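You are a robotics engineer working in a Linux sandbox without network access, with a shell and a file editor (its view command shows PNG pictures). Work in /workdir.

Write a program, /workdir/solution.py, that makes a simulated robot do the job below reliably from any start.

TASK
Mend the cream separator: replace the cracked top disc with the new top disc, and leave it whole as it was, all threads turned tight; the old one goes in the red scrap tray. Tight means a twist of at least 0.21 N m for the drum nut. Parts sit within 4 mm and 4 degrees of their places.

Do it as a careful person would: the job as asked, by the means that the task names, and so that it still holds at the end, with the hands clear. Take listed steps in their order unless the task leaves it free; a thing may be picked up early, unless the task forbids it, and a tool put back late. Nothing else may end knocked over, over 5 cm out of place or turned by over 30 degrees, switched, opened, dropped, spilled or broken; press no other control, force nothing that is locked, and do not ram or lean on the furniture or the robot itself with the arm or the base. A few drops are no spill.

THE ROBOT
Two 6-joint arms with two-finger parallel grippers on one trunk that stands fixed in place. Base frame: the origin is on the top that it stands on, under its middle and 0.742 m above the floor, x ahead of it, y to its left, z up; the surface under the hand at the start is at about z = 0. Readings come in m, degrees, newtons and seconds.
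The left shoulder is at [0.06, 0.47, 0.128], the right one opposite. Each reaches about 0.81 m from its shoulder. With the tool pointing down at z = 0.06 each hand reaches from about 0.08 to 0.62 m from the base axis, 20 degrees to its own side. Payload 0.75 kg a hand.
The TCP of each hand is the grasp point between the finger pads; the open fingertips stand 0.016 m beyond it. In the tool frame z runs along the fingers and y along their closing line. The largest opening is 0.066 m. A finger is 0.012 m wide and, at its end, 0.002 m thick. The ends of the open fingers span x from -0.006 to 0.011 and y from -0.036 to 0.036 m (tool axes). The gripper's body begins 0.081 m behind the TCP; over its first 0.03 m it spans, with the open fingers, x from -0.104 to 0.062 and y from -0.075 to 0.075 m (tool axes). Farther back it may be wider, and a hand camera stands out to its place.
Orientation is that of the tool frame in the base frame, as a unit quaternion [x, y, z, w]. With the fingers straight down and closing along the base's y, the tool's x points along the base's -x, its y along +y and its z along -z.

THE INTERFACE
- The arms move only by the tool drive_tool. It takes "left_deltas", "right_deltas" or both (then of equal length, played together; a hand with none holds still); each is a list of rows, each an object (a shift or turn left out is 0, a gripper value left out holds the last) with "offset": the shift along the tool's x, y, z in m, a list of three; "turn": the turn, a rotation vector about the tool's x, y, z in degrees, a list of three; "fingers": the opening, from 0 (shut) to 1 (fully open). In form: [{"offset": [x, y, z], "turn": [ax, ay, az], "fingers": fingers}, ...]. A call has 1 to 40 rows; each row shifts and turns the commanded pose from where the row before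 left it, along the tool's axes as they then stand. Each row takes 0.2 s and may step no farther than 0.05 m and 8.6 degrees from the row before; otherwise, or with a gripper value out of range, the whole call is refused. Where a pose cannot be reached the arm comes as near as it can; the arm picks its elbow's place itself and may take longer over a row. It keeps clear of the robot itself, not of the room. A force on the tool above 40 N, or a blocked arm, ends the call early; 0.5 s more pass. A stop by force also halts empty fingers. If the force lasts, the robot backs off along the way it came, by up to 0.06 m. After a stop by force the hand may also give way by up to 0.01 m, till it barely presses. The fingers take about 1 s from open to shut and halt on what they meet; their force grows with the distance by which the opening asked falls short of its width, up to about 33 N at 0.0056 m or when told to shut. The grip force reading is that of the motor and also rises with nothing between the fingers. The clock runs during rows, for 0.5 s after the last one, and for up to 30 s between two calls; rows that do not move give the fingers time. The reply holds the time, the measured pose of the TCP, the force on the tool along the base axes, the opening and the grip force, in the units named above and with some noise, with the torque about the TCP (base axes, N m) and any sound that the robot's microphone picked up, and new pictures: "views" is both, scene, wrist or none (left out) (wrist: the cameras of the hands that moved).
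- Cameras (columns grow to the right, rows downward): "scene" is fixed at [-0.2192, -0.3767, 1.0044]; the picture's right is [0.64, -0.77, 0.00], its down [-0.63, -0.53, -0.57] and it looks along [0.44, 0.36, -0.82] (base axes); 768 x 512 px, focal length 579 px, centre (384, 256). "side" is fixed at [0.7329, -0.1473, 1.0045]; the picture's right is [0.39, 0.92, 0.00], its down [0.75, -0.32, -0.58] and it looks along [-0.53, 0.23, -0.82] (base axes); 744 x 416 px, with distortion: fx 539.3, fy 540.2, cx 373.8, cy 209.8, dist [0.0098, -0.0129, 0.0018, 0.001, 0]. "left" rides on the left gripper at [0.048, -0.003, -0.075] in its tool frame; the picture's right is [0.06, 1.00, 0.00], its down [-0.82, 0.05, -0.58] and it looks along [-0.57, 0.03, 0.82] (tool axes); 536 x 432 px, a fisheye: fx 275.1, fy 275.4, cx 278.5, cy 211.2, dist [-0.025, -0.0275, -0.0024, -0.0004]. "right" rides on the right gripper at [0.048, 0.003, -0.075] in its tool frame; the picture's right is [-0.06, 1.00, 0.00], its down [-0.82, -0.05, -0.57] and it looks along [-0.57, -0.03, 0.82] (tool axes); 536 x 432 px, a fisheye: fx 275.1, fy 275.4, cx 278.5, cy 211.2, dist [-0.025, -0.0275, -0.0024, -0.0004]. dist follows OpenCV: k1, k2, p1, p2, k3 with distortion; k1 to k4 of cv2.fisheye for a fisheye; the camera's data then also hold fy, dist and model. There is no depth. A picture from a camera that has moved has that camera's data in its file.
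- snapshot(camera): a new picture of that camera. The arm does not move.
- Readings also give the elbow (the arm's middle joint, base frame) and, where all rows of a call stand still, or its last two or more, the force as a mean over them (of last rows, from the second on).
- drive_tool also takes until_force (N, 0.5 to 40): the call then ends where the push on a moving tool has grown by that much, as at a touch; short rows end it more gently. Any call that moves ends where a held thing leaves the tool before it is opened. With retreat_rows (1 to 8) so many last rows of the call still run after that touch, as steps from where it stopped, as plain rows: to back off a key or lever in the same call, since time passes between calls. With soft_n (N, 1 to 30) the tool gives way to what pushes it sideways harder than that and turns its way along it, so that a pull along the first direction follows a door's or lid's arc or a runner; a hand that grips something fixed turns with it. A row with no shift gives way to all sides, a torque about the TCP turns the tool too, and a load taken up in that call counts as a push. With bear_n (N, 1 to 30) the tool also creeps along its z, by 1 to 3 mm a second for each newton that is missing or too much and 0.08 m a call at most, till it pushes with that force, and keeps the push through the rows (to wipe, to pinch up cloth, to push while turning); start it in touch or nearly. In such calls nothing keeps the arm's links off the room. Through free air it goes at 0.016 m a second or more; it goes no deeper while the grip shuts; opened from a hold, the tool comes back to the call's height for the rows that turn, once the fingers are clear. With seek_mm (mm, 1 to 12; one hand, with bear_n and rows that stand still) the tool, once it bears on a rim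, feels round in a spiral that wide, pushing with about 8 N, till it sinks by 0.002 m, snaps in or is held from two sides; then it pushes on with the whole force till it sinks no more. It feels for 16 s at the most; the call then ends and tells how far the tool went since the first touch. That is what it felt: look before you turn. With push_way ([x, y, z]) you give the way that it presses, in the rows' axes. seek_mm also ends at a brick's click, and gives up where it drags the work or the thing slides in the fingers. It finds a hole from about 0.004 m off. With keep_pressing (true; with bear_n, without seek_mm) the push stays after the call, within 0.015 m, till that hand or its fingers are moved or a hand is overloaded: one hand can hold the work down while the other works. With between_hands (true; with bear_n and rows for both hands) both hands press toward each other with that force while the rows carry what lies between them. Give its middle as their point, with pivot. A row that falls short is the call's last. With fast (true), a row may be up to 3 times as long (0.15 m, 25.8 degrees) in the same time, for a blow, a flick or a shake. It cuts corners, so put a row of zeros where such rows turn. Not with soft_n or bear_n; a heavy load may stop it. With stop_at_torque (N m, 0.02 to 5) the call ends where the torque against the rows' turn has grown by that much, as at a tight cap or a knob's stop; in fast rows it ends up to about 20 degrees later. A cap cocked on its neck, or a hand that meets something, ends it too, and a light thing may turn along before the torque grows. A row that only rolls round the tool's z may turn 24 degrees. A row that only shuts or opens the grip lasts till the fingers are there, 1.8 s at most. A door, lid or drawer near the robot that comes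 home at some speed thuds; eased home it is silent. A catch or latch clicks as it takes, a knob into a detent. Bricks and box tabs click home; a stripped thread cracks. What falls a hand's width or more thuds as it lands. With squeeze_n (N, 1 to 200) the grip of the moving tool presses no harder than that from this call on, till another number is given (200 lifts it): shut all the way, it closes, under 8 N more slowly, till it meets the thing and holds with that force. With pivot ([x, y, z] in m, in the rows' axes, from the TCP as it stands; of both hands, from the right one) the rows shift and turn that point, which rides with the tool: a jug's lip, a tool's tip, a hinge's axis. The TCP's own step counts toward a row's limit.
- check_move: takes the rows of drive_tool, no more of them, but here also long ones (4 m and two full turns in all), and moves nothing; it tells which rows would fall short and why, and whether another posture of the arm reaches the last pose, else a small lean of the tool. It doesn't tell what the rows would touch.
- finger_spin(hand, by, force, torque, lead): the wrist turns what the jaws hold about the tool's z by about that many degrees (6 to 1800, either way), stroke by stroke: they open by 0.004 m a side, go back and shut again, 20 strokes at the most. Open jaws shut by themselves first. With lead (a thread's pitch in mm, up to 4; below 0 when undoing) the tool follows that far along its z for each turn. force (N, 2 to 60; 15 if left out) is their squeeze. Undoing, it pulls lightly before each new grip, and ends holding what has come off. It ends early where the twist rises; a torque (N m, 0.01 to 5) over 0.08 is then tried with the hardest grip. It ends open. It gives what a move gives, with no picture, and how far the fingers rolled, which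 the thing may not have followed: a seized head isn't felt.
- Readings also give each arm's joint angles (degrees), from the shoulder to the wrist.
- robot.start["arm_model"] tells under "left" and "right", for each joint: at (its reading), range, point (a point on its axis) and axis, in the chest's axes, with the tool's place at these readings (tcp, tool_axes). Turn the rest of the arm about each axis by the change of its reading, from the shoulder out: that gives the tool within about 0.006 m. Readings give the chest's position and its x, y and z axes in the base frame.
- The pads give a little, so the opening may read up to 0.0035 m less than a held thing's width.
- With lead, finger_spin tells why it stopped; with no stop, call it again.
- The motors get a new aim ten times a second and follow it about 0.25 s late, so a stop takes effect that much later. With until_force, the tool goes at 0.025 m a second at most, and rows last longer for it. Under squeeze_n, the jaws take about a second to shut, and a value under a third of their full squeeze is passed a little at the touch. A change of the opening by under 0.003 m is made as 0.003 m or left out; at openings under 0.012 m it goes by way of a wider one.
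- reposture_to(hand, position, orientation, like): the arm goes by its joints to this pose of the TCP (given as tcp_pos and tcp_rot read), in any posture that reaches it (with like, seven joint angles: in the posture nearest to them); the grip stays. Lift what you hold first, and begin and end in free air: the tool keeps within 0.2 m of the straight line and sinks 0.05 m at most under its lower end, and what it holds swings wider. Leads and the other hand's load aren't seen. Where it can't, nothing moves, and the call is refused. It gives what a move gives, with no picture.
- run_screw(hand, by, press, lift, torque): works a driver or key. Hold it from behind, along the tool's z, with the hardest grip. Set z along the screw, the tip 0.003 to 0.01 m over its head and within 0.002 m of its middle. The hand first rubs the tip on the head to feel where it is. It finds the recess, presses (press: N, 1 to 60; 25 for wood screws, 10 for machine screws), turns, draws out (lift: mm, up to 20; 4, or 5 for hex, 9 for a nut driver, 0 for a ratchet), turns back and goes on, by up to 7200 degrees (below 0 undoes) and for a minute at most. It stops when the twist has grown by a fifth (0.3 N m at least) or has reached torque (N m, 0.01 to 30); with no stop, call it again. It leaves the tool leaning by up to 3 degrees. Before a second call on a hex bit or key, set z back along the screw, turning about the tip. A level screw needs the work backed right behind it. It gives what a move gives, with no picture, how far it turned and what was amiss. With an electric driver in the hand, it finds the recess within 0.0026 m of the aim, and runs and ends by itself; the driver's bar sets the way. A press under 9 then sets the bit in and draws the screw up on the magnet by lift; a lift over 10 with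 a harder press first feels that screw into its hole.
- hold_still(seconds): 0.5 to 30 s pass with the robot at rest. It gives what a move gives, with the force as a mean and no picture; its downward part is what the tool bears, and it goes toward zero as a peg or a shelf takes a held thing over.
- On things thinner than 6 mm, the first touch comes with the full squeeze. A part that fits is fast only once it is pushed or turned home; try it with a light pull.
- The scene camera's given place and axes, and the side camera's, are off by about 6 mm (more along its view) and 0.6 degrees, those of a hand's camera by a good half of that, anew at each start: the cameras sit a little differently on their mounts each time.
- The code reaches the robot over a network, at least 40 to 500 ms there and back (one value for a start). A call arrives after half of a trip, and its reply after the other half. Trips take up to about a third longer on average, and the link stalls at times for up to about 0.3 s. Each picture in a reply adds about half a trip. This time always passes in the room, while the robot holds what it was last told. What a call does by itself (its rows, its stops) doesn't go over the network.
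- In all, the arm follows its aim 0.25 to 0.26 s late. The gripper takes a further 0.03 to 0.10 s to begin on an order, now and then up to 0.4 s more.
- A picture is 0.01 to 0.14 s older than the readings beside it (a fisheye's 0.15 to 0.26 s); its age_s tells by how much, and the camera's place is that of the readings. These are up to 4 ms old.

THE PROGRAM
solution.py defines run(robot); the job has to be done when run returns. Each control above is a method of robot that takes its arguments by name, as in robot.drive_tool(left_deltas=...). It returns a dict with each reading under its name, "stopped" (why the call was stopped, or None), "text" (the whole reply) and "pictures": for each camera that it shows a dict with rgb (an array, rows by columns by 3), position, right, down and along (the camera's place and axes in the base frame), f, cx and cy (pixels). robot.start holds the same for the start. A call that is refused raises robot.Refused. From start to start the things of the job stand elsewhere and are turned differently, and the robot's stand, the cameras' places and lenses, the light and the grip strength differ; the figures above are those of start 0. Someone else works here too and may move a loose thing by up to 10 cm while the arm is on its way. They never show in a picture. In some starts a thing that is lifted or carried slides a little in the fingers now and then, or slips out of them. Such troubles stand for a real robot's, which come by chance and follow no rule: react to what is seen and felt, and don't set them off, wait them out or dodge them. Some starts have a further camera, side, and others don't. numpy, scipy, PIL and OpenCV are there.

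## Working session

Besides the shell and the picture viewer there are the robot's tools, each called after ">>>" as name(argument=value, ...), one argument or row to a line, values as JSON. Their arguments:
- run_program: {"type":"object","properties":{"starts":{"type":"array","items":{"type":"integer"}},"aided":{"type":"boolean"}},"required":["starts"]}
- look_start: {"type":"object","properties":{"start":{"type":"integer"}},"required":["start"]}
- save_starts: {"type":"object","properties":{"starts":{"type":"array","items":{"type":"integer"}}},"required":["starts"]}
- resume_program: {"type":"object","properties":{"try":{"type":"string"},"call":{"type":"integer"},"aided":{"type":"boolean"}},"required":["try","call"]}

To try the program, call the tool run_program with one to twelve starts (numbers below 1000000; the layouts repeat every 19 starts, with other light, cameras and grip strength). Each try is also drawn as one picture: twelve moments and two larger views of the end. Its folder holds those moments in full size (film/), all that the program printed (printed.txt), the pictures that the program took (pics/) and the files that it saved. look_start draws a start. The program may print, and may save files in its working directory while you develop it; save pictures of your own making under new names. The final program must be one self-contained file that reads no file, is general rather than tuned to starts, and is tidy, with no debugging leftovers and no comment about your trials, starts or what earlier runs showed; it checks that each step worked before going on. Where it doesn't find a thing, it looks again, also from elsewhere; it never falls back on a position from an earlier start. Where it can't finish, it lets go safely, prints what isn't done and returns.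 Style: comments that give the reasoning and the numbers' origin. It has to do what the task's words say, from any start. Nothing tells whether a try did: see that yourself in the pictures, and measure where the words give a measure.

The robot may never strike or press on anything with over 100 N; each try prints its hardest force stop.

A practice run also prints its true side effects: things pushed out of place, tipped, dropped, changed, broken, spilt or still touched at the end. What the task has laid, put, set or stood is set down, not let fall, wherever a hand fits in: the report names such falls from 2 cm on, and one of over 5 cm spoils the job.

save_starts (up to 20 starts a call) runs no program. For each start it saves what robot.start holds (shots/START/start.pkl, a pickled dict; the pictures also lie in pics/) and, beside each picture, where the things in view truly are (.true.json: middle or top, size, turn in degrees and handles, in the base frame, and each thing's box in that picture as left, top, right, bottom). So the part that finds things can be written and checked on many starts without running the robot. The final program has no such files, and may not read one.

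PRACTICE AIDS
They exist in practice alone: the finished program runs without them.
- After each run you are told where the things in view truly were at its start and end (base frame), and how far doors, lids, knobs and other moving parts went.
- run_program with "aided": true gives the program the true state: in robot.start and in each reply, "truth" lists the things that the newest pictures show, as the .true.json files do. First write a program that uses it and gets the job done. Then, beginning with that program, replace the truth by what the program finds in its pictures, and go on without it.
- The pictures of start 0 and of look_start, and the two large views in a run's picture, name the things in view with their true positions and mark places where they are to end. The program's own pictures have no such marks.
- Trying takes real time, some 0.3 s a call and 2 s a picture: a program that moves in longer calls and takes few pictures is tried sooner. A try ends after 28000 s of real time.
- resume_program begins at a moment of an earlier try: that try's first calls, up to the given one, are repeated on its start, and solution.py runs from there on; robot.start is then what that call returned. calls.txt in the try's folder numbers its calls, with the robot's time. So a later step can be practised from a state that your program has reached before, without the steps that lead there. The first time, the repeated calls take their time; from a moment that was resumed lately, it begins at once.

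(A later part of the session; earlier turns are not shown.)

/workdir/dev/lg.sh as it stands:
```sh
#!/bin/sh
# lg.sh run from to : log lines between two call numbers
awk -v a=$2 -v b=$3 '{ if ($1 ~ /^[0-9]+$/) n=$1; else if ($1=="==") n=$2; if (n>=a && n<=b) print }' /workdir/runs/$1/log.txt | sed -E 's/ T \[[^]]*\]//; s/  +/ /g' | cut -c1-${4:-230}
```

```bash
cd /workdir; sh dev/lg.sh 034_start610006 196 254 210 | grep -v "PIPE\|sight\|missing\|see fixed" | cut -c1-200 | head -120
```

```text
 196 316s r 2 d [-0.6 -0.3 -3.1] [-0.2 0.1 -0.3] -> [351.4 -56.1 171.2] F [0.7, 0.7, -2.0] op 45.9 0.0 j 149.5 
 see hand True 76/0.75/n429/z0.6 base [353.3 -60. 12.1] tilt 0.1 yaw -0.2 [err [-2. -5. 0.] tilt 0 yaw -90.0] 
 nut [353.2 -60.1 153.7] tilt 0.1 yaw -0.3 [err [-2. -5. -0.] tilt 0 yaw -153.0]
 miss [0.3 1.4 1.7] 0.5 deg True
 == 197 shut right nut
 198 318s r 2 d [0 0 0] [0 0 0] 0.0 -> [351.8 -56.7 174.4] F [1.3, 3.2, -1.7] op 28.2 32.9 j 149.5 
 == 198 stroke right 
 199 322s r 16 d [ 0. 0. -1.5] [ 0. 0. -300.] -> [352. -58. 178.1] F [0.8, 0.2, -0.7] op 26.7 33.3 j -150.4 
 see hand True 43/0.57/n378/z1.9 43/0.57/n377/z1.7 43/0.57/n378/z1.7 base [353.1 -60.3 12.1] tilt 0.1 yaw -0.2 [err [-2. -5. 0.] tilt 0 yaw -90.0] 
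 nut [353.1 -60.8 154.1] tilt 0.1 yaw -0.3 [err [-4. -3. -2.] tilt 0 yaw 137.0]
 NUT 10.0 True 0.00
 == 200 comes_off right
 == 200 take_up right nut
 201 325s r 4 d [-0. -0.3 -9. ] [-0. 0. -0.1] {'until_force': 10} -> [352.6 -57.7 189.1] F [-1.3, -0.8, -1.1] op 0.0 22.6 j -150.4 stopped in row 4 (right hand): the held thing left the tool; the comm
 PULL 21.2 None
>>> Looking again, since the nut has slipped out of the fingers.
 == 201 take_stock
 == 201 go_home left
 == 201 retrieve right
 202 326s r 2 d [0 0 0] [0 0 0] 0.6969696969696969 -> [352.5 -57. 189. ] F [1.0, 2.3, 1.2] op 46.2 0.0 j -150.4 
 == 202 travel right 
 203 327s r 3 d [ 0.2 -1.1 -27.6] [-0. 0. -0.2] -> [351.4 -59. 219.7] F [-2.6, -4.4, -1.7] op 46.2 0.2 j -150.4 
 204 328s r 2 d [ 1.9 -1. 7.2] [-0.2 -0.3 0. ] -> [352.7 -56.8 216.6] F [0.1, 0.1, 0.7] op 46.2 0.2 j -150.4 
 FIND standing 16.959087742673702 3/0.45/n17/z0.2 1/0.33/n27/z0.8 2/0.38/n21/z0.3 1/0.34/n30/z1.4 -1/0.21/n24/z0.4 4/0.67/n88/z5.2 -inf/0.00/n0/z0.0 -inf/0.00/n2/z0.0 17/0.73/n84/z2.3 -inf/0.00/n0/z0.
 FIND lying 0 1/0.37/n27/z1.6 3/0.38/n37/z0.7 7/0.55/n38/z0.9 1/0.56/n32/z3.3 2/0.43/n28/z1.6 4/0.48/n26/z1.0 2/0.38/n34/z1.1 6/0.53/n34/z1.4 nut [360.8 -64.7 154.7] tilt 9.1 yaw -0.6 [err [-0. -4. 3.
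 FIND leaning 0 6/0.92/n12/z1.3 -inf/0.00/n0/z0.0 -inf/0.00/n6/z1.4 13/0.95/n25/z0.8 -inf/0.00/n0/z0.0 6/0.80/n13/z1.3 1/0.31/n39/z1.3 -1/0.25/n26/z1.6 6/0.56/n35/z1.6 3/0.38/n37/z1.1 3/0.39/n32/z0.8 
>>> LOCATE nut 3 17 [362. -64. 161.] tilt 9 true ([0.362, -0.06, 0.158], 38, 0)
 == 207 go_home right
 == 207 travel right 
 208 359s r 35 d [173.1 137. -94.9] [ 0.4 0.4 194.7] -> [ 284.4 -421.9 294.8] F [2.0, 1.4, 1.9] op 46.2 0.0 j 0.1 
 STOCK ['old disc'] old disc [ 0. 0. -0.] [ 0. 0. -0.] | hood [ 0.1 -0. -0.1] [-0. 0. 0.] | nut [ 7.7 -3.9 10.5] [-5.6 7.3 0.1]
 == 210 advance old disc new disc hood nut blue spout yellow spout bowl
 == 210 transfer nut board
 == 210 fetch nut board
 == 210 pick right nut 
 == 210 reach right nut 
 211 363s r 2 d [0 0 0] [0 0 0] 0.6969696969696969 -> [ 284. -422.1 294.7] F [2.0, -0.2, 0.7] op 46.2 0.0 j 0.1 
 == 211 travel right 
 212 366s r 14 d [-272.7 223. 124. ] [ -5. -2.6 -48.8] -> [366.2 -62.7 198. ] F [-2.4, -3.9, -1.5] op 46.2 0.1 j -7.4 
 see hand True 43/0.57/n379/z2.1 44/0.57/n377/z2.0 44/0.57/n379/z1.9 base [353.1 -59.3 12.1] tilt 0.1 yaw -0.2 [err [-2. -4. 0.] tilt 0 yaw -90.0] 
 nut [360. -64.5 153.4] tilt 8.8 yaw 1.1 [err [-1. -4. 1.] tilt 38 yaw 137.0]
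 == 213 align right nut 
 214 370s r 5 d [-2.2 5.2 3.4] [-0.2 -0.8 -2.2] {'until_force': 10} -> [363.5 -57.3 194.4] F [0.4, 0.4, 0.4] op 46.2 0.1 j -8.9 
 see hand True 45/0.56/n393/z1.0 45/0.56/n393/z1.1 43/0.56/n389/z1.2 base [352.9 -59.3 12.1] tilt 0.1 yaw -0.2 [err [-2. -4. 0.] tilt 0 yaw -90.0] 
 nut [360. -64.5 152.8] tilt 8.5 yaw 0.8 [err [-1. -4. 1.] tilt 38 yaw 137.0]
 miss [-1. -0.6 -1.7] 0.6 deg True
 216 373s r 8 d [ 4.3 0.1 12.6] [ 0.2 -0.5 0.1] {'until_force': 10} -> [360.9 -56.9 173. ] F [3.8, 4.4, 1.1] op 46.2 0.1 j -9.3 
 lower left -0.0
 == 216 align right nut 
 217 374s r 2 d [ 2.9 -0.5 -0.4] [ 0.3 -0.9 0.3] -> [359.7 -59.2 173.6] F [3.0, 4.7, 1.9] op 46.2 0.1 j -9.2 
 see hand True 49/0.58/n439/z1.2 49/0.58/n440/z1.3 49/0.58/n439/z1.3 base [352.9 -59.2 12.1] tilt 0.1 yaw -0.2 [err [-2. -4. 0.] tilt 0 yaw -90.0] 
 nut [360. -64.3 152.5] tilt 8.5 yaw -0.7 [err [-1. -4. 0.] tilt 38 yaw 137.0]
 miss [ 0.7 -0.3 -1.3] 2.3 deg False
 219 377s r 2 d [-0.1 -0.3 0.2] [1.7 0.5 1.4] -> [359.9 -59.3 173.2] F [1.4, 2.9, 0.4] op 46.2 0.1 j -7.0 
 see hand True 51/0.60/n428/z1.8 51/0.60/n428/z1.7 51/0.60/n428/z1.7 base [353.1 -59.2 12.1] tilt 0.1 yaw -0.2 [err [-2. -4. 0.] tilt 0 yaw -90.0] 
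 nut [359.5 -65.3 151.6] tilt 7.3 yaw 1.8 [err [-2. -5. -0.] tilt 38 yaw 137.0]
 miss [-0.6 -1.1 -2.1] 2.5 deg False
 221 379s r 2 d [ 1.4 0. -0.2] [-0.1 -0.8 -2.4] -> [359.3 -60.4 172.6] F [3.0, 3.2, 1.2] op 46.2 0.0 j -8.9 
 see hand True 51/0.59/n425/z0.8 51/0.59/n425/z0.8 51/0.59/n425/z0.8 base [353. -59.1 12.1] tilt 0.1 yaw -0.2 [err [-2. -4. 0.] tilt 0 yaw -90.0] 
 nut [359.3 -65.4 151.9] tilt 6.7 yaw 3.0 [err [-2. -5. -0.] tilt 38 yaw 137.0]
 miss [-0.3 -0.5 -1.6] 1.9 deg False
 223 381s r 2 d [ 0.7 -0.2 -0.3] [-0.9 -0.8 -1.5] -> [358. -60. 173.1] F [3.3, 4.3, 0.5] op 46.2 0.0 j -11.3 
 see hand True 52/0.60/n431/z0.8 51/0.59/n434/z1.0 52/0.60/n433/z0.7 base [353.1 -59. 12.1] tilt 0.1 yaw -0.2 [err [-2. -4. 0.] tilt 0 yaw -90.0] 
 nut [359.6 -65.2 152.1] tilt 6.0 yaw 2.9 [err [-2. -5. 0.] tilt 38 yaw 137.0]
 miss [ 1.3 -0.8 -1.6] 1.0 deg False
 225 383s r 2 d [ 0.1 -1.4 0. ] [ 0.4 0. -0. ] -> [358.8 -60.7 172.7] F [1.2, 2.3, 0.6] op 46.2 0.1 j -11.5 
 see hand True 50/0.59/n434/z1.8 51/0.59/n436/z1.3 51/0.59/n435/z1.3 base [353.7 -59.6 12.1] tilt 0.1 yaw -0.1 [err [-1. -5. 0.] tilt 0 yaw -90.0] 
 nut [359.9 -65.9 152.2] tilt 5.4 yaw 4.1 [err [-2. -6. 0.] tilt 38 yaw 137.0]
 miss [ 0.9 -1.3 -1.1] 1.4 deg False
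 227 386s r 2 d [ 1. -1.4 -0.4] [-0.2 -1.3 -0.6] -> [359.5 -62.1 172.3] F [3.2, 3.9, 1.0] op 46.2 0.1 j -12.4 
 see hand True 46/0.57/n430/z2.1 48/0.58/n424/z1.1 48/0.58/n427/z1.1 base [352.6 -58.6 12.1] tilt 0.1 yaw -0.1 [err [-3. -4. 0.] tilt 0 yaw -90.0] 
 nut [359. -65.1 152.3] tilt 4.5 yaw 5.0 [err [-3. -5. 0.] tilt 38 yaw 137.0]
 miss [-0.5 0.7 -0.7] 1.7 deg False
 miss [-0.5 0.7 -0.7] 1.7 deg False
>>> Looking again, since the right hand doesn't get to its place.
 == 228 take_stock
 == 228 go_home left
 == 228 go_home right
 == 228 travel right 
 229 389s r 3 d [ -5.2 1.9 -31.2] [-0. 0. -0.2] -> [357.9 -63.1 201.2] F [0.6, 1.1, -1.4] op 46.2 0.1 j -12.1 
 230 392s r 14 d [ 287.9 -193.7 -135.3] [ 5.2 6. 53.8] -> [ 281.3 -428.9 300.3] F [1.8, 0.4, 0.2] op 46.2 0.1 j -1.8 
 STOCK ['old disc'] old disc [-0.1 0. 0. ] [-0. -0. 0.] | hood [ 0.1 -0.1 -0.1] [-0. -0. 0.] | nut [ 6.7 -6.4 8.2] [-2.4 4. 5.3]
 == 232 advance old disc new disc hood nut blue spout yellow spout bowl
 == 232 transfer nut board
 == 232 fetch nut board
 == 232 pick right nut 
 == 232 reach right nut 
 233 396s r 2 d [0 0 0] [0 0 0] 0.6969696969696969 -> [ 281. -429.1 300.4] F [1.7, 0.4, 0.7] op 46.2 0.0 j -1.8 
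 == 233 travel right 
 234 400s r 15 d [-234.6 283.1 122.8] [ 0.4 0.1 -24.9] -> [361.7 -65.9 197.3] F [-2.8, -3.3, -1.0] op 46.2 0.0 j 18.3 
 see hand True 54/0.64/n391/z2.1 53/0.64/n391/z2.1 53/0.64/n390/z2.1 base [353.4 -58.3 12.1] tilt 0.1 yaw -0.2 [err [-2. -3. 0.] tilt 0 yaw -90.0] 
 nut [359.1 -65. 152.1] tilt 3.4 yaw 4.8 [err [-3. -5. 0.] tilt 38 yaw 137.0]
 == 235 align right nut 
 236 403s r 5 d [-1.1 6.3 3.6] [-0.5 -1.1 -0. ] {'until_force': 10} -> [359.1 -57.8 195.1] F [-1.7, -1.8, -0.3] op 46.2 0.0 j 19.2 
 see hand True 53/0.62/n405/z1.3 53/0.62/n404/z1.3 52/0.62/n402/z1.5 base [353.6 -59.3 12.1] tilt 0.1 yaw -0.2 [err [-2. -4. 0.] tilt 0 yaw -90.0] 
 nut [359.1 -65.3 151.8] tilt 2.9 yaw 3.9 [err [-3. -5. -0.] tilt 38 yaw 137.0]
 miss [-0.1 -2. -4. ] 1.2 deg True
 238 407s r 9 d [ 3. -2.2 15. ] [-0.1 -1. 0.9] {'until_force': 10} -> [359. -57.4 168.9] F [3.6, 5.0, 1.8] op 46.2 0.0 j 19.7 
 lower left -2.5
 == 238 align right nut 
 239 408s r 2 d [ 2.6 -1.8 -0.3] [-0.2 -1. 0.5] -> [357.1 -60.6 170. ] F [2.7, 4.8, 1.5] op 46.2 0.2 j 20.2 
 see hand True 50/0.59/n445/z1.7 50/0.59/n444/z1.7 50/0.59/n447/z1.7 base [353. -59.8 12.1] tilt 0.1 yaw -0.2 [err [-2. -5. 0.] tilt 0 yaw -90.0] 
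 nut [358.4 -65.7 151.8] tilt 2.3 yaw 4.3 [err [-3. -6. -0.] tilt 38 yaw 137.0]
 miss [ 0.4 -0.6 0.7] 0.6 deg True
 == 240 shut right nut
 241 411s r 2 d [0 0 0] [0 0 0] 0.0 -> [357. -60.7 170.5] F [1.8, 2.3, 0.6] op 28.5 33.2 j 20.2 
 == 241 take_up right nut
 == 241 lift right nut 
 242 412s r 3 d [ -0.8 0.4 -10. ] [-0. 0. -0.1] -> [356.1 -61.7 179.3] F [-1.5, -0.4, -2.3] op 28.5 32.7 j 20.2 
 see hand True 9/0.50/n102/z1.8 15/0.69/n116/z3.5 nut [343.7 -66.6 158. ] tilt 1.0 yaw 4.9 [err [-17. -6. -3.] tilt 39 yaw 137.0] 
 see hand True 34/0.64/n286/z3.4 38/0.64/n288/z1.7 39/0.64/n286/z1.5 base [353.6 -59.8 12.1] tilt 0.1 yaw -0.2 [err [-2. -5. 0.] tilt 0 yaw -90.0] 
 held rel aim [ -9.5 -7.1 145.3] [-0.2 -0.8 5.4]
 244 415s r 4 d [-15.5 -7.4 -14.3] [-1.3 2.8 0.8] -> [372.1 -61.7 204.7] F [-4.3, -3.7, -1.9] op 28.5 33.5 j 18.8 
 see hand False 0/0.26/n102/z0.6 1/0.53/n103/z4.9 nut [358.3 -66.8 183. ] tilt 1.5 yaw 4.3 [err [-19. -6. -3.] tilt 41 yaw 135.0] 
 see hand True 7/0.70/n97/z5.0 nut [348.9 -65.2 159.6] tilt 10.8 yaw 7.2 [err [-29. -5. -27.] tilt 41 yaw 135.0] 
 see hand True 43/0.66/n313/z1.2 base [352.7 -59.7 12.1] tilt 0.1 yaw -0.2 [err [-2. -5. 0.] tilt 0 yaw -90.0] 
 held rel aim [ -3.4 -5.5 147.6] [ 5. -9.5 7.8]
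 == 245 put right nut board 
 == 245 bring right nut board 
 == 245 travel right 
```

```bash
cd /workdir; sh dev/lg.sh 034_start610004 312 395 220 | grep  "until_force\|lower left\|held rel\|>>>\|new disc \[" | sed -E 's/\{.until_force.: 10\}//; s/stopped in row.*/STOP/; s/see hand True [^ ]* //; s/op [0-9.]+ [0-9.]+ j [-0-9.]+//' | cut -c1-150 | head -120
```

```text
 312 504s l 6 d [ 4.1 -0.2 7.5] [0.4 0.2 0.2]  -> [350.1 38. 188.8] F [1.6, -2.8, 0.5]  
 313 506s l 5 d [2.9 0.9 5.8] [ 0. 0.4 -0.3]  -> [350.7 39.1 184.8] F [-0.1, -1.0, 1.5]  
 314 507s l 3 d [0.4 0.1 2.5] [-0.1 0.3 0. ]  -> [351.5 39.7 184.5] F [-0.7, 0.1, 0.1]  
 315 508s l 3 d [ 0.1 -0.8 2.2] [0.2 0.4 0.3]  -> [350.6 39.6 181.9] F [-1.2, 2.0, 0.0]  
 lower left -0.5
 new disc [352.8 47.5 139.4] tilt 0.4 yaw 14.7 [err [-1. 2. 1.] tilt 1 yaw 33.0] 
 held rel aim [-0.8 0.4 37.5] [ 0.2 0.2 14.7]
 318 513s l 16 d [13.1 -1.7 26.3] [-0.1 -0.2 -0. ]  -> [351.8 37.9 163.7] F [-0.8, 0.9, -1.2]  STOP
 lower left 20.2
>>> The new disc is held up 20 mm above its place.
 new disc [353.2 46.6 130. ] tilt 0.6 yaw 14.9 [err [-2. 2. 1.] tilt 1 yaw 33.0] 
 held rel aim [-0. -0.5 28.1] [ 0.3 0.3 14.9]
 327 524s l 12 d [ 9.9 -1.4 17.4] [-0.1 -0.4 0.1]  -> [351.1 38.4 162.9] F [-0.7, 1.7, 0.0]  STOP
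 lower left 19.4
>>> The new disc is held up 19 mm above its place.
 new disc [354.3 46.2 129.7] tilt 0.2 yaw 14.9 [err [-2. 2. 1.] tilt 1 yaw 33.0] 
 held rel aim [ 0.8 -0.7 27.4] [ 0.1 -0. 14.9]
 331 530s l 11 d [ 9.7 -1. 16.8] [ 0.1 -0.1 -0. ]  -> [351.6 38.1 163.5] F [-1.9, 1.9, -0.8]  STOP
 lower left 19.6
>>> The new disc is held up 20 mm above its place.
 new disc [352.9 47. 126.7] tilt 0.5 yaw 14.8 [err [-2. 2. 0.] tilt 1 yaw 34.0] 
 held rel aim [-0.6 0.2 24.9] [ 0.2 0.4 14.9]
 335 535s l 10 d [ 7.9 -1.8 14.7] [-0.2 -0.3 0.1]  -> [351.5 37.9 164.1] F [-0.9, 1.9, -0.3]  STOP
 lower left 20.4
>>> The new disc is held up 20 mm above its place.
 new disc [353.4 46.6 127.3] tilt 0.2 yaw 15.0 [err [-1. 3. 1.] tilt 1 yaw 34.0] 
 held rel aim [ 0.1 -0.2 25.4] [ 0. 0.1 15. ]
 new disc [354. 47.6 128.4] tilt 0.4 yaw 14.9 [err [-2. 3. 1.] tilt 1 yaw 34.0] 
 held rel aim [ 0.5 0.8 26.2] [ 0.3 0. 14.9]
 345 546s l 11 d [ 8.9 -1.8 15.8] [ 0.1 -0.3 -0. ]  -> [351.8 37.6 163.9] F [-0.3, 1.1, -0.7]  STOP
 lower left 20.1
>>> The new disc is held up 20 mm above its place.
 new disc [354.9 46.3 130.7] tilt 0.1 yaw 14.8 [err [-1. 2. 0.] tilt 1 yaw 33.0] 
 held rel aim [ 1.4 -0.6 28.8] [-0. -0.2 14.8]
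 new disc [353.2 45.2 131. ] tilt 0.4 yaw 14.9 [err [-2. 2. 0.] tilt 1 yaw 34.0] 
 held rel aim [ 0.8 -1. 29. ] [-0.4 0.1 14.9]
 new disc [352.7 45.5 130.8] tilt 0.7 yaw 14.9 [err [-1. 3. 1.] tilt 1 yaw 34.0] 
 held rel aim [-1.1 -1.5 28.8] [-0.4 0.6 14.9]
 new disc [353.8 46.5 130.8] tilt 0.2 yaw 14.8 [err [-2. 2. 1.] tilt 1 yaw 33.0] 
 held rel aim [ 0.4 -0.4 28.8] [-0.1 0.1 14.9]
 363 565s l 12 d [ 9.4 -2.1 18.3] [-0.1 0.1 0.1]  -> [351.7 38. 163.6] F [-1.2, 1.8, -1.3]  STOP
 lower left 20.1
>>> The new disc is held up 20 mm above its place.
 new disc [354.6 47.5 129.6] tilt 0.7 yaw 15.2 [err [-1. 2. 1.] tilt 1 yaw 34.0] 
 held rel aim [ 1.1 0.5 27.6] [ 0.6 0. 15.2]
 368 571s l 11 d [ 9.8 -1.8 16.9] [ 0.4 -0.5 0.2]  -> [352.2 37.3 164.2] F [-0.7, 0.8, 1.0]  STOP
 lower left 20.6
>>> The new disc is held up 21 mm above its place.
 new disc [353.1 46.1 130.6] tilt 0.6 yaw 14.9 [err [-2. 2. 1.] tilt 1 yaw 34.0] 
 held rel aim [-0.3 -0.5 28.6] [ 0.3 0.4 14.9]
 373 577s l 12 d [10. -2. 17.8] [-0.1 -0.4 0.1]  -> [351.4 37.9 163.9] F [-2.4, 1.3, -1.2]  STOP
 lower left 20.4
>>> The new disc is held up 20 mm above its place.
 new disc [353.3 46.7 127.8] tilt 0.5 yaw 15.0 [err [-2. 3. 1.] tilt 1 yaw 34.0] 
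 held rel aim [-0.3 0. 25.7] [ 0.1 0.4 15. ]
 379 585s l 10 d [ 9.1 -1.5 15.1] [-0.2 -0.3 0.2]  -> [351.4 38.1 164. ] F [-0.8, 1.0, -1.0]  STOP
 lower left 20.4
>>> The new disc is held up 20 mm above its place.
 new disc [353.9 45.8 128. ] tilt 0.2 yaw 14.9 [err [-2. 2. 1.] tilt 1 yaw 34.0] 
 held rel aim [ 0.4 -0.8 26.4] [-0.2 0.1 15. ]
>>> Looking again, since the new disc doesn't go down.
 new disc [352.1 51.6 172.3] tilt 1.0 yaw 45.4 [err [-2. 2. -0.] tilt 1 yaw 64.0] 
 held rel aim [-1.4 4.6 70.4] [ 0.5 -0.7 45.2]
 new disc [352.8 45.5 173.9] tilt 0.4 yaw 44.8 [err [-2. 3. 0.] tilt 1 yaw 64.0] 
 held rel aim [-0.8 -0.3 71.4] [-0.4 -0.3 44.8]
 392 606s l 14 d [11.5 -0.7 21.7] [ 0. 0.5 -0.1]  -> [352. 32. 196.5] F [0.5, -1.1, 1.6]  
 393 607s l 5 d [4.9 2.8 4. ] [-0.4 0.5 0. ]  -> [352. 35.7 189.3] F [0.0, -0.5, 1.7]  
 394 609s l 4 d [ 2.4 -0.4 3.6] [ 0.2 -0.2 0.1]  -> [351.8 35.6 184.7] F [0.9, -0.8, 0.9]  
 lower left -0.3
 new disc [354. 45.9 140.8] tilt 0.2 yaw 44.9 [err [-2. 3. 0.] tilt 1 yaw 64.0] 
 held rel aim [ 1.2 -0.9 39.7] [ 0.1 -0.1 45. ]
```

```bash
cd /workdir && wc -l src/*.py && cat src/g_job.py
```

```text
  212 src/a_geometry.py
  325 src/b_sight.py
   76 src/c_parts.py
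  234 src/d_arm.py
  343 src/e_scene.py
  150 src/f_plan.py
  488 src/g_job.py
 1828 total


# ------------------------------------------------------------------ the job

# The parts in the order in which they go to their places.
ORDER = ("old disc", "new disc", "hood", "nut", "blue spout", "yellow spout", "bowl")
PITCH = 1.75 * MM               # of the nut's right-hand thread
STROKE = 300 * DEG              # of the wrist, within its stops
# Twists in N m. The reading holds 0.04 of the wrist's friction and 0.03 of noise, so 0.31 is enough for the
# 0.21 asked for. A hard grip slides round the nut at 0.42 or more, so there is mostly room for a reserve.
SNUG, ENOUGH, TIGHT = 0.25, 0.31, 0.38


def holding(part, onto, goal, height=0.0):
    """The tool pose that puts the held part that high above a goal in the given frame."""
    return onto.pose() @ raised(goal, height) @ inverse(part.local)


class Job:
    def __init__(self, robot):
        self.scene = Scene(robot)
        self.planner = Planner(self.scene)
        self.parts, self.base, self.nut = self.scene.parts, self.scene.base, self.scene.parts["nut"]
        self.homes = {**self.scene.seats, "old disc": self.scene.tray}
        self.settings = Counter()       # how often each part has been set down where it is to end
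        self.tightened = False

    # -- getting about

    def travel(self, arm, target):
        """Goes up to where everything is cleared, and over to above a tool pose."""
        ceiling = self.planner.ceiling(arm)

        def above(T):
            lowest = carry(T, TIP)[2]
            if arm.held:        # a tilted part's rim hangs low, and by half as much again while it is righted
                held = T @ arm.held.local
                lowest = held[2, 3] - 1.5 * RADIUS[arm.held.name] * np.sin(tilt_of(held))
            return raised(T, max(ceiling - lowest, 0))

        start = above(arm.pose())
        if start[2, 3] > arm.pose()[2, 3] + 5 * MM:
            arm.settle(raised(start, 4 * MM), within=8 * MM, height=8 * MM)
        if not arm.move(above(target)):
            raise Mishap(f"the {arm.side} hand was stopped on its way")

    def go_home(self, arm):
        """Takes the hand up in front of its shoulder, out of the other's way and out of the pictures."""
        if not arm.at_home():
            self.travel(arm, arm.home)

    def look(self, arm, aim=None):
        """Sees what the hand holds, and the thing that it aims at."""
        scene, view = self.scene, self.scene.hand_view(arm)
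        if arm.held:
            grip = carry(inverse(arm.held.local), PAD)
            if not (scene.follow(view, arm.held, [spread(0.3, 0.3, 0.7, 0.4, grip), spread(3, 3, 6, 4, grip)])
                    or scene.follow(view, arm.held, [spread(5, 5, 15, 10, grip)], least=0.6)):
                raise Mishap(f"the {arm.held.name} doesn't show in the hand")
        if aim is scene.board:
            for part in scene.loose():
                scene.follow(view, part, [spread(0.3, 0, 0, 0)])
        elif aim:
            self.sight(arm, view, aim)
        scene.see_pipes(view)
        return view

    def sight(self, arm, view, aim):
        """Sees the aim together with what it rests on. The separator is too heavy to have gone far,
        so where that doesn't fit, it is the arm or a part on top that is misjudged."""
        whole = aim
        while whole.parent:
            whole = whole.parent
        doubts = [spread(side, 0, 0, side / 2 * (whole is not self.base)) for side in (0.3, 6, 15)]
        if self.scene.follow(view, whole, doubts) is not False:
            return
        if whole is self.base:
            arm.loosen(arm.prior)
            if aim in self.parts.values() and aim is not whole:
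                aim.loosen(spread(3, 3, 4, 0))
        elif whole.fell_at is None or not self.scene.locate(whole, [view] + self.scene.fixed_views()):
            whole.forget()
        raise Mishap(f"the {whole.name} doesn't show where it was")

    def align(self, arm, aim, target, within, height):
        """Looks and corrects until the fingertips, or the foot of the held part, are that near their
        place. The target is a function, since every look changes where things are believed to be."""
        for _ in range(6):
            point = TIP if arm.held is None else arm.held.local[:3, 3]
            arm.settle(target(), within - 0.2 * MM, height - 0.2 * MM, point)
            self.look(arm, aim)
            if arm.near(target(), within, height, point):
                return
        if not arm.near(target(), 2 * within, 2 * height, point):
            raise Mishap(f"the {arm.side} hand doesn't get to its place")

    # -- picking up and setting down

    def reach(self, arm, part, grip):
        """Brings the open fingers round the part from 12 mm over its top: along its axis, or straight
        down where it lies on its side. There the tips go some 25 mm below the top of its neck."""
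        way, depth = UP, HEIGHT[part.name] - carry(grip, TIP)[2]
        if self.scene.toppled(part):
            way, depth = part.pose()[2, :3], 25 * MM
        over = raised(grip, depth + 12 * MM, way)
        arm.fingers(HANDLING[part.name].opening * MM)
        self.travel(arm, part.pose() @ over)
        self.look(arm, part)
        if arm.pose()[2, 3] > (part.pose() @ over)[2, 3] + 0.055:
            arm.move(raised(part.pose() @ over, 0.04))
            self.look(arm, part)
        self.align(arm, part, lambda: part.pose() @ over, 3 * MM, 5 * MM)
        if arm.lower(part.pose() @ raised(grip, 1 * MM, way), part.pose()[:3, :3] @ way) > 3 * MM:
            raise Mishap(f"the fingers are held up above the {part.name}")
        self.align(arm, part, lambda: part.pose() @ grip, 1.5 * MM, 2.5 * MM)

    def shut(self, arm, part):
        arm.fingers(0)
        if arm.opening < 0.7 * MM:              # half of what the thinnest wall reads
            part.forget()
            raise Mishap(f"the fingers have missed the {part.name}")
        if abs(arm.opening / MM - HANDLING[part.name].width) > 3:
            raise Mishap(f"the grip on the {part.name} reads {arm.opening / MM:.1f} mm")

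    def take_up(self, arm, part):
        """From now on the part rides in the hand."""
        part.hand_to(arm)
        part.loosen(spread(1, 1, 3, 2, carry(inverse(part.local), PAD)))
        arm.held = part

    def lift(self, arm, part, home):
        """Draws the part straight up: off the separator along its axis, with a look while there is little play."""
        if home.rides_on(self.base):
            seat = inverse(self.base.pose()) @ part.pose()
            for rise in (10 * MM, HANDLING[part.name].entry * MM + 5 * MM):
                arm.move(holding(part, self.base, seat, rise), step=8 * MM)
                self.scene.jostle()
                self.look(arm, self.base)
        else:
            arm.move(raised(arm.pose(), 30 * MM), step=8 * MM)
            self.look(arm)

    def pick(self, arm, part, grip):
        self.reach(arm, part, grip)
        self.shut(arm, part)
        home = part.parent or self.scene.board
        self.take_up(arm, part)
        self.lift(arm, part, home)

    def bring(self, arm, part, onto, goal):
        """Carries the part to just above where it has little play, and lines it up there."""
        tool = partial(holding, part, onto, goal)
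        self.travel(arm, tool())
        self.look(arm, onto)
        if onto.rides_on(self.base):
            entry = HANDLING[part.name].entry * MM
            self.align(arm, onto, partial(tool, arm.pose()[2, 3] - tool()[2, 3]), 1.5 * MM, 8 * MM)
            arm.lower(tool(entry + 2 * MM))
            self.align(arm, onto, partial(tool, entry + 3 * MM), 1 * MM, 5 * MM)
        else:
            if self.scene.moved():
                raise Mishap("things have been moved on the way")
            arm.move(tool(30 * MM))
            self.align(arm, onto, partial(tool, 15 * MM), 4 * MM, 5 * MM)

    def put(self, arm, part, onto, goal):
        """Sets the held part down. Where it catches on the separator it is lined up anew just above,
        and then to one side after another, since the pictures may err by as much as its play."""
        self.bring(arm, part, onto, goal)
        seated, aim = onto.rides_on(self.base), goal
        wide = seated and HANDLING[part.name].radius
        for attempt, turn in enumerate(turns(45)[[0, 0, 4, 2, 6, 1, 5, 3, 7]]):
            left = arm.lower(holding(part, onto, aim))
            self.scene.jostle()
            if wide:            # caught at one side, it tips in the fingers and lets the hand come down all the same
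                self.look(arm, onto)
                left = (inverse(onto.pose()) @ part.pose())[2, 3]
            if left < (2.5 if seated else 5) * MM:
                if wide:        # each has 2 or 3 mm of play, which must not add up
                    self.align(arm, onto, partial(holding, part, onto, goal), 1.2 * MM, 3 * MM)
                    arm.lower(holding(part, onto, goal))
                return self.let_go(arm, part, onto, goal)
            print(f"The {part.name} is held up {left / MM:.0f} mm above its place.")
            if not seated:
                break
            aim = pose(turn[:3, 0] * 0.8 * MM * (attempt > 0)) @ goal
            self.align(arm, onto, partial(holding, part, onto, aim, left + 8 * MM), 0.8 * MM, 5 * MM)
        raise Mishap(f"the {part.name} doesn't go down")

    def let_go(self, arm, part, onto, goal):
        """Opens the fingers, draws them off and looks how the part has come to stand."""
        if tilt_of(goal) > 5 * DEG:
            return self.retrieve(arm)
        arm.held = None
        arm.fingers(arm.wide)
        part.hand_to(onto)
        part.reset(levelled(part.local, goal[2, 3]), spread(1.5, 0.3, 0.2, 1), onto)
        if onto is self.scene.board:
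            part.hand_to(None)
        self.settings[part] += onto is self.homes[part.name]
        self.travel(arm, arm.pose())
        # What has gone down round the spindle can't be elsewhere, even if, white on bright steel, it hardly shows.
        captive = onto.rides_on(self.base) and not HANDLING[part.name].radius
        if not (self.scene.follow(self.look(arm, part), part, [0, spread(3, 3, 4, 0)]) or captive):
            part.fell_at = part.pose()
            part.forget()
            raise Mishap(f"the {part.name} doesn't show where it was set down")
        if self.in_place(part):         # its seat now holds it, whatever dim pictures may suggest later
            part.reset(levelled(part.local, goal[2, 3]), spread(0.7, 0.2, 0.1, 0.7), onto)

    def fetch(self, part, onto):
        """Sees to it that a hand holds the part so that it can go onto that frame, and returns the plan
        for that. Where no grip serves both ends, the part is put down at another spot first."""
        if not isinstance(part.parent, Arm):
            plan = self.planner.plan(part, onto) or self.planner.plan(part, self.scene.board)
            if plan is None:
                self.make_room(part)
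                raise Mishap(f"no hand could get at the {part.name}")
            self.pick(plan.arm, part, plan.grip)
        plan = self.planner.plan(part, onto, part.parent)
        if plan is None:
            self.park(part.parent)
            raise Mishap(f"the {part.name} needs another grip")
        return plan

    def make_room(self, part):
        """Puts aside the nearest of the separator's other parts that leaves no room for a finger.
        Where there is none, a loose part may have been misjudged, and has to be found anew."""
        def gap(other):
            return apart(other.pose(), part.pose()) - RADIUS[other.name] - RADIUS[part.name]

        others = [other for other in self.scene.loose() if other.name in HANDLING and other is not part]
        for other in sorted(others, key=gap):
            if gap(other) < 40 * MM and self.planner.plan(other, self.scene.board):
                return self.transfer(other, self.scene.board)
        if part.parent is None:
            part.forget()

    def park(self, arm):
        plan = self.planner.plan(arm.held, self.scene.board, arm)
        if plan is None:
            raise Mishap(f"there is no room for the {arm.held.name}")
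        self.put(arm, arm.held, self.scene.board, plan.goal)

    def transfer(self, part, onto):
        plan = self.fetch(part, onto)
        self.put(plan.arm, part, onto, plan.goal)

    # -- the nut

    def rolled(self, arm, place, roll):
        """The tool pose that holds the nut at that place with the wrist rolled to that angle."""
        return arm.poses(carry(place, (HANDLING["nut"].height * MM + PAD[2]) * UP), -place[:3, 2], roll)

    def grip_nut(self, arm, roll):
        """Takes the nut on its thread anew, with the wrist wound to that angle."""
        if np.linalg.norm(arm.pose()[:3, 3] - self.nut.pose()[:3, 3]) > 0.03:
            self.reach(arm, self.nut, inverse(self.nut.pose()) @ self.rolled(arm, self.nut.pose(), roll))
        else:
            arm.fingers(HANDLING["nut"].opening * MM)
            arm.spin(roll - arm.roll(arm.reading))
            self.align(arm, self.nut, lambda: self.rolled(arm, self.nut.pose(), roll), 1.5 * MM, 2.5 * MM)
        self.shut(arm, self.nut)

    def stroke(self, arm, angle, step, **stops):
        """Turns the nut, clockwise for a positive angle. Returns whether the whole stroke ran."""
        before = arm.roll(arm.reading)
        ran = arm.spin(angle, PITCH, step * DEG, **stops)
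        self.nut.local = raised(self.nut.local, -PITCH * (arm.roll(arm.reading) - before) / (2 * np.pi))
        self.nut.loosen(spread(0, 1, 0, 0))
        self.scene.jostle()
        self.look(arm, self.nut)
        return ran

    def nut_height(self):
        return (inverse(self.scene.seats["nut"].pose()) @ self.nut.pose())[2, 3]

    def on_thread(self):
        return self.nut.rides_on(self.base) and np.linalg.norm(self.nut.local[:2, 3]) < 4 * MM

    def leave_on_thread(self, arm):
        """From now on the nut rides on the spindle, and no more in the hand."""
        arm.held = None
        self.nut.reset(pose(self.nut_height() * UP), spread(0.3, 1, 0.1, 0), self.scene.seats["nut"])

    def nut_arm(self):
        plan = self.planner.plan(self.nut, self.scene.board)
        if plan is None:
            raise Mishap("no hand can turn the nut")
        return plan.arm

    def unscrew(self):
        """Ends with the nut in a hand. Its six turns take 8 or 9 strokes, the first slow while it breaks loose."""
        arm, self.tightened = self.nut_arm(), False
        for stroke in range(14):
            self.grip_nut(arm, STROKE / 2)
            self.stroke(arm, -STROKE, 20 if stroke else 8)
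            if self.nut_height() > THREAD - 2 * MM and self.comes_off(arm):
                return self.travel(arm, arm.pose())
        raise Mishap("the nut doesn't come off")

    def comes_off(self, arm):
        """Pulls lightly and looks whether the nut has followed the hand."""
        low = arm.pose()
        self.take_up(arm, self.nut)
        self.nut.loosen(spread(0, 2, 0, 0))
        for _ in range(2):
            arm.move(raised(low, 9 * MM), step=3 * MM, until_force=10)
        self.look(arm, self.base)
        if self.nut_height() > THREAD + 3 * MM:
            return True
        arm.move(low, step=3 * MM)
        self.leave_on_thread(arm)
        return False

    def set_on_thread(self):
        """Sets the nut on the spindle and gives it a first stroke while it is still held true."""
        seat = self.scene.seats["nut"]
        arm = self.fetch(self.nut, seat).arm
        wound_back = self.rolled(arm, seat.pose(), -STROKE / 2)
        goal = pose(turn=heading_of(inverse(seat.pose()) @ wound_back @ self.nut.local) * UP)
        self.bring(arm, self.nut, seat, goal)
        arm.lower(holding(self.nut, seat, goal, THREAD - 1.5 * MM))     # a mm below where it comes to rest
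        self.look(arm, seat)
        if self.nut_height() > THREAD + 1.5 * MM:
            raise Mishap("the nut doesn't sit on the spindle")
        self.leave_on_thread(arm)
        self.stroke(arm, STROKE, 12, stop_at_torque=SNUG)
        return arm

    def tighten(self, arm):
        """Turns on in steps that add about 0.04 N m each, and returns the highest twist read at rest."""
        twist = 0
        for _ in range(16):
            if twist >= TIGHT or arm.roll(arm.reading) > ROLL_LIMIT:
                break
            arm.drive([{"turn": [0, 0, 1.5]}, {}, {}, {}])
            twist = max(twist, arm.twist)
        return twist

    def screw_down(self):
        """Runs the nut down, slowly on its last two turns. A cocked nut jams too, so the twist only
        counts at its seat."""
        arm, twists = self.nut_arm() if self.on_thread() else self.set_on_thread(), []
        for stroke in range(14):
            self.grip_nut(arm, -STROKE / 2)
            self.stroke(arm, STROKE, 12 if self.nut_height() > 2.5 * MM else 3, stop_at_torque=SNUG)
            if self.nut_height() < 1.5 * MM:
                twists.append(self.tighten(arm))
                self.tightened = twists[-1] >= TIGHT or sum(twist >= ENOUGH for twist in twists) > 1
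            if self.tightened:
                return
            if stroke >= 3 and self.nut_height() > THREAD - 3 * MM:
                self.unscrew()
                raise Mishap("the nut hasn't taken its thread")
        raise Mishap("the nut doesn't get tight")

    # -- keeping track

    def search(self, part):
        """Looks for a part with the fixed cameras, and then with each free hand from above the table."""
        scene = self.scene
        if scene.locate(part, scene.fixed_views()):
            return
        for arm in scene.arms.values():
            for share in () if arm.held else (1, 0.6, 0.2):
                arm.move(arm.poses(arm.home[:3, 3] * [1.2, share, 1], -UP, 0))
                found = scene.locate(part, [scene.hand_view(arm)] + scene.fixed_views())
                arm.move(arm.home)
                if found:
                    return
        raise Mishap(f"the {part.name} isn't found")

    def retrieve(self, arm):
        """Gives up a part that has left the hand, and looks from there where it has fallen."""
        part, arm.held = arm.held, None
        part.hand_to(None)
        part.fell_at = part.pose()
        arm.fingers(arm.wide)
        self.travel(arm, arm.pose())
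        if not self.scene.locate(part, [self.scene.hand_view(arm)] + self.scene.fixed_views()):
            part.forget()

    def take_stock(self):
        """Gets the hands clear and finds out where everything is."""
        scene = self.scene
        for arm in scene.arms.values():
            if arm.has_lost():
                self.retrieve(arm)
            elif not arm.held and arm.opening < arm.wide - 3 * MM:
                arm.fingers(arm.wide)
            self.go_home(arm)
        if not self.base.found():
            self.search(self.base)
            scene.see_board()
        for part in scene.moved():
            print(f"The {part.name} has been moved.")
        for part in self.parts.values():
            if not part.found():
                self.search(part)

    def in_place(self, part):
        """Whether a part is where it is to end. The task allows 4 mm and 4 degrees, and the pictures
        err by most of a mm and by a degree. After each new setting a little more is let pass."""
        if part.parent is not self.homes[part.name]:
            return False
        if part is self.nut:
            return self.tightened
        if part.parent is self.scene.tray:
            return self.settings[part] > 0
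        turn = turn_of(part.local) if part in self.scene.spouts else np.cross(UP, part.local[:3, 2])
        slack = 0.3 * max(self.settings[part] - 1, 0)
        return np.linalg.norm(part.local[:3, 3]) / MM < 3.2 + slack and np.linalg.norm(turn) / DEG < 2.8 + slack

    def undone(self):
        """The first part that isn't in its place, and all that come after it."""
        parts = [self.parts[name] for name in ORDER]
        while parts and self.in_place(parts[0]):
            parts.pop(0)
        return parts

    # -- all of it

    def advance(self, part, *later):
        """Does the next step toward getting a part to its place. What has fallen over is stood up
        first, and what lies over the part comes off, from the top down."""
        fallen = [other for other in self.scene.loose() if not self.scene.stands(other)]
        over = [other for other in later if other.parent is not None] + fallen
        for arm in self.scene.arms.values():
            if arm.held not in (None, part) or arm.held and over:
                return self.park(arm)
        if over:
            if over[-1] is self.nut and self.on_thread():
                self.unscrew()
            self.transfer(over[-1], self.scene.board)
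        elif part is self.nut:
            self.screw_down()
        else:
            self.transfer(part, self.homes[part.name])

    def work(self):
        """The job takes twelve steps. Each is chosen from how things stand, which also mends what went wrong."""
        for arm in self.scene.arms.values():
            self.scene.calibrate(arm)
            arm.fingers(20 * MM)
            self.scene.calibrate(arm)
            arm.move(arm.home)
        failures = 0
        for _ in range(45):
            try:
                self.take_stock()
                if not self.undone():
                    return
                self.advance(*self.undone())
                failures = 0
            except Mishap as mishap:
                print(f"Looking again, since {mishap}.")
                self.planner.failures += [arm.pose() for arm in self.scene.arms.values() if not arm.at_home()]
                failures += 1
                if failures > 5:
                    raise Mishap("six attempts in a row have failed") from mishap

    def leave(self):
        """Sets down what is still held, by feel, and gets the hands clear."""
        for arm in self.scene.arms.values():
            with suppress(Mishap):
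                if arm.held:
                    plan = self.planner.plan(arm.held, self.scene.board, arm)
                    if plan:
                        self.travel(arm, holding(arm.held, self.scene.board, plan.goal))
                    arm.lower(raised(arm.pose(), -arm.held.pose()[2, 3]))
            with suppress(Mishap):
                if arm.held:
                    arm.held.hand_to(None)
                arm.held = None
                arm.fingers(arm.wide)
                self.go_home(arm)


def run(robot):
    job = Job(robot)
    try:
        job.work()
    except Mishap as mishap:
        print(f"Giving up, since {mishap}.")
    job.leave()
    undone = [part.name for part in job.undone() if not job.in_place(part)]
    print(f"Not done, as these aren't in place: {', '.join(undone)}." if undone else "The separator is mended.")
```

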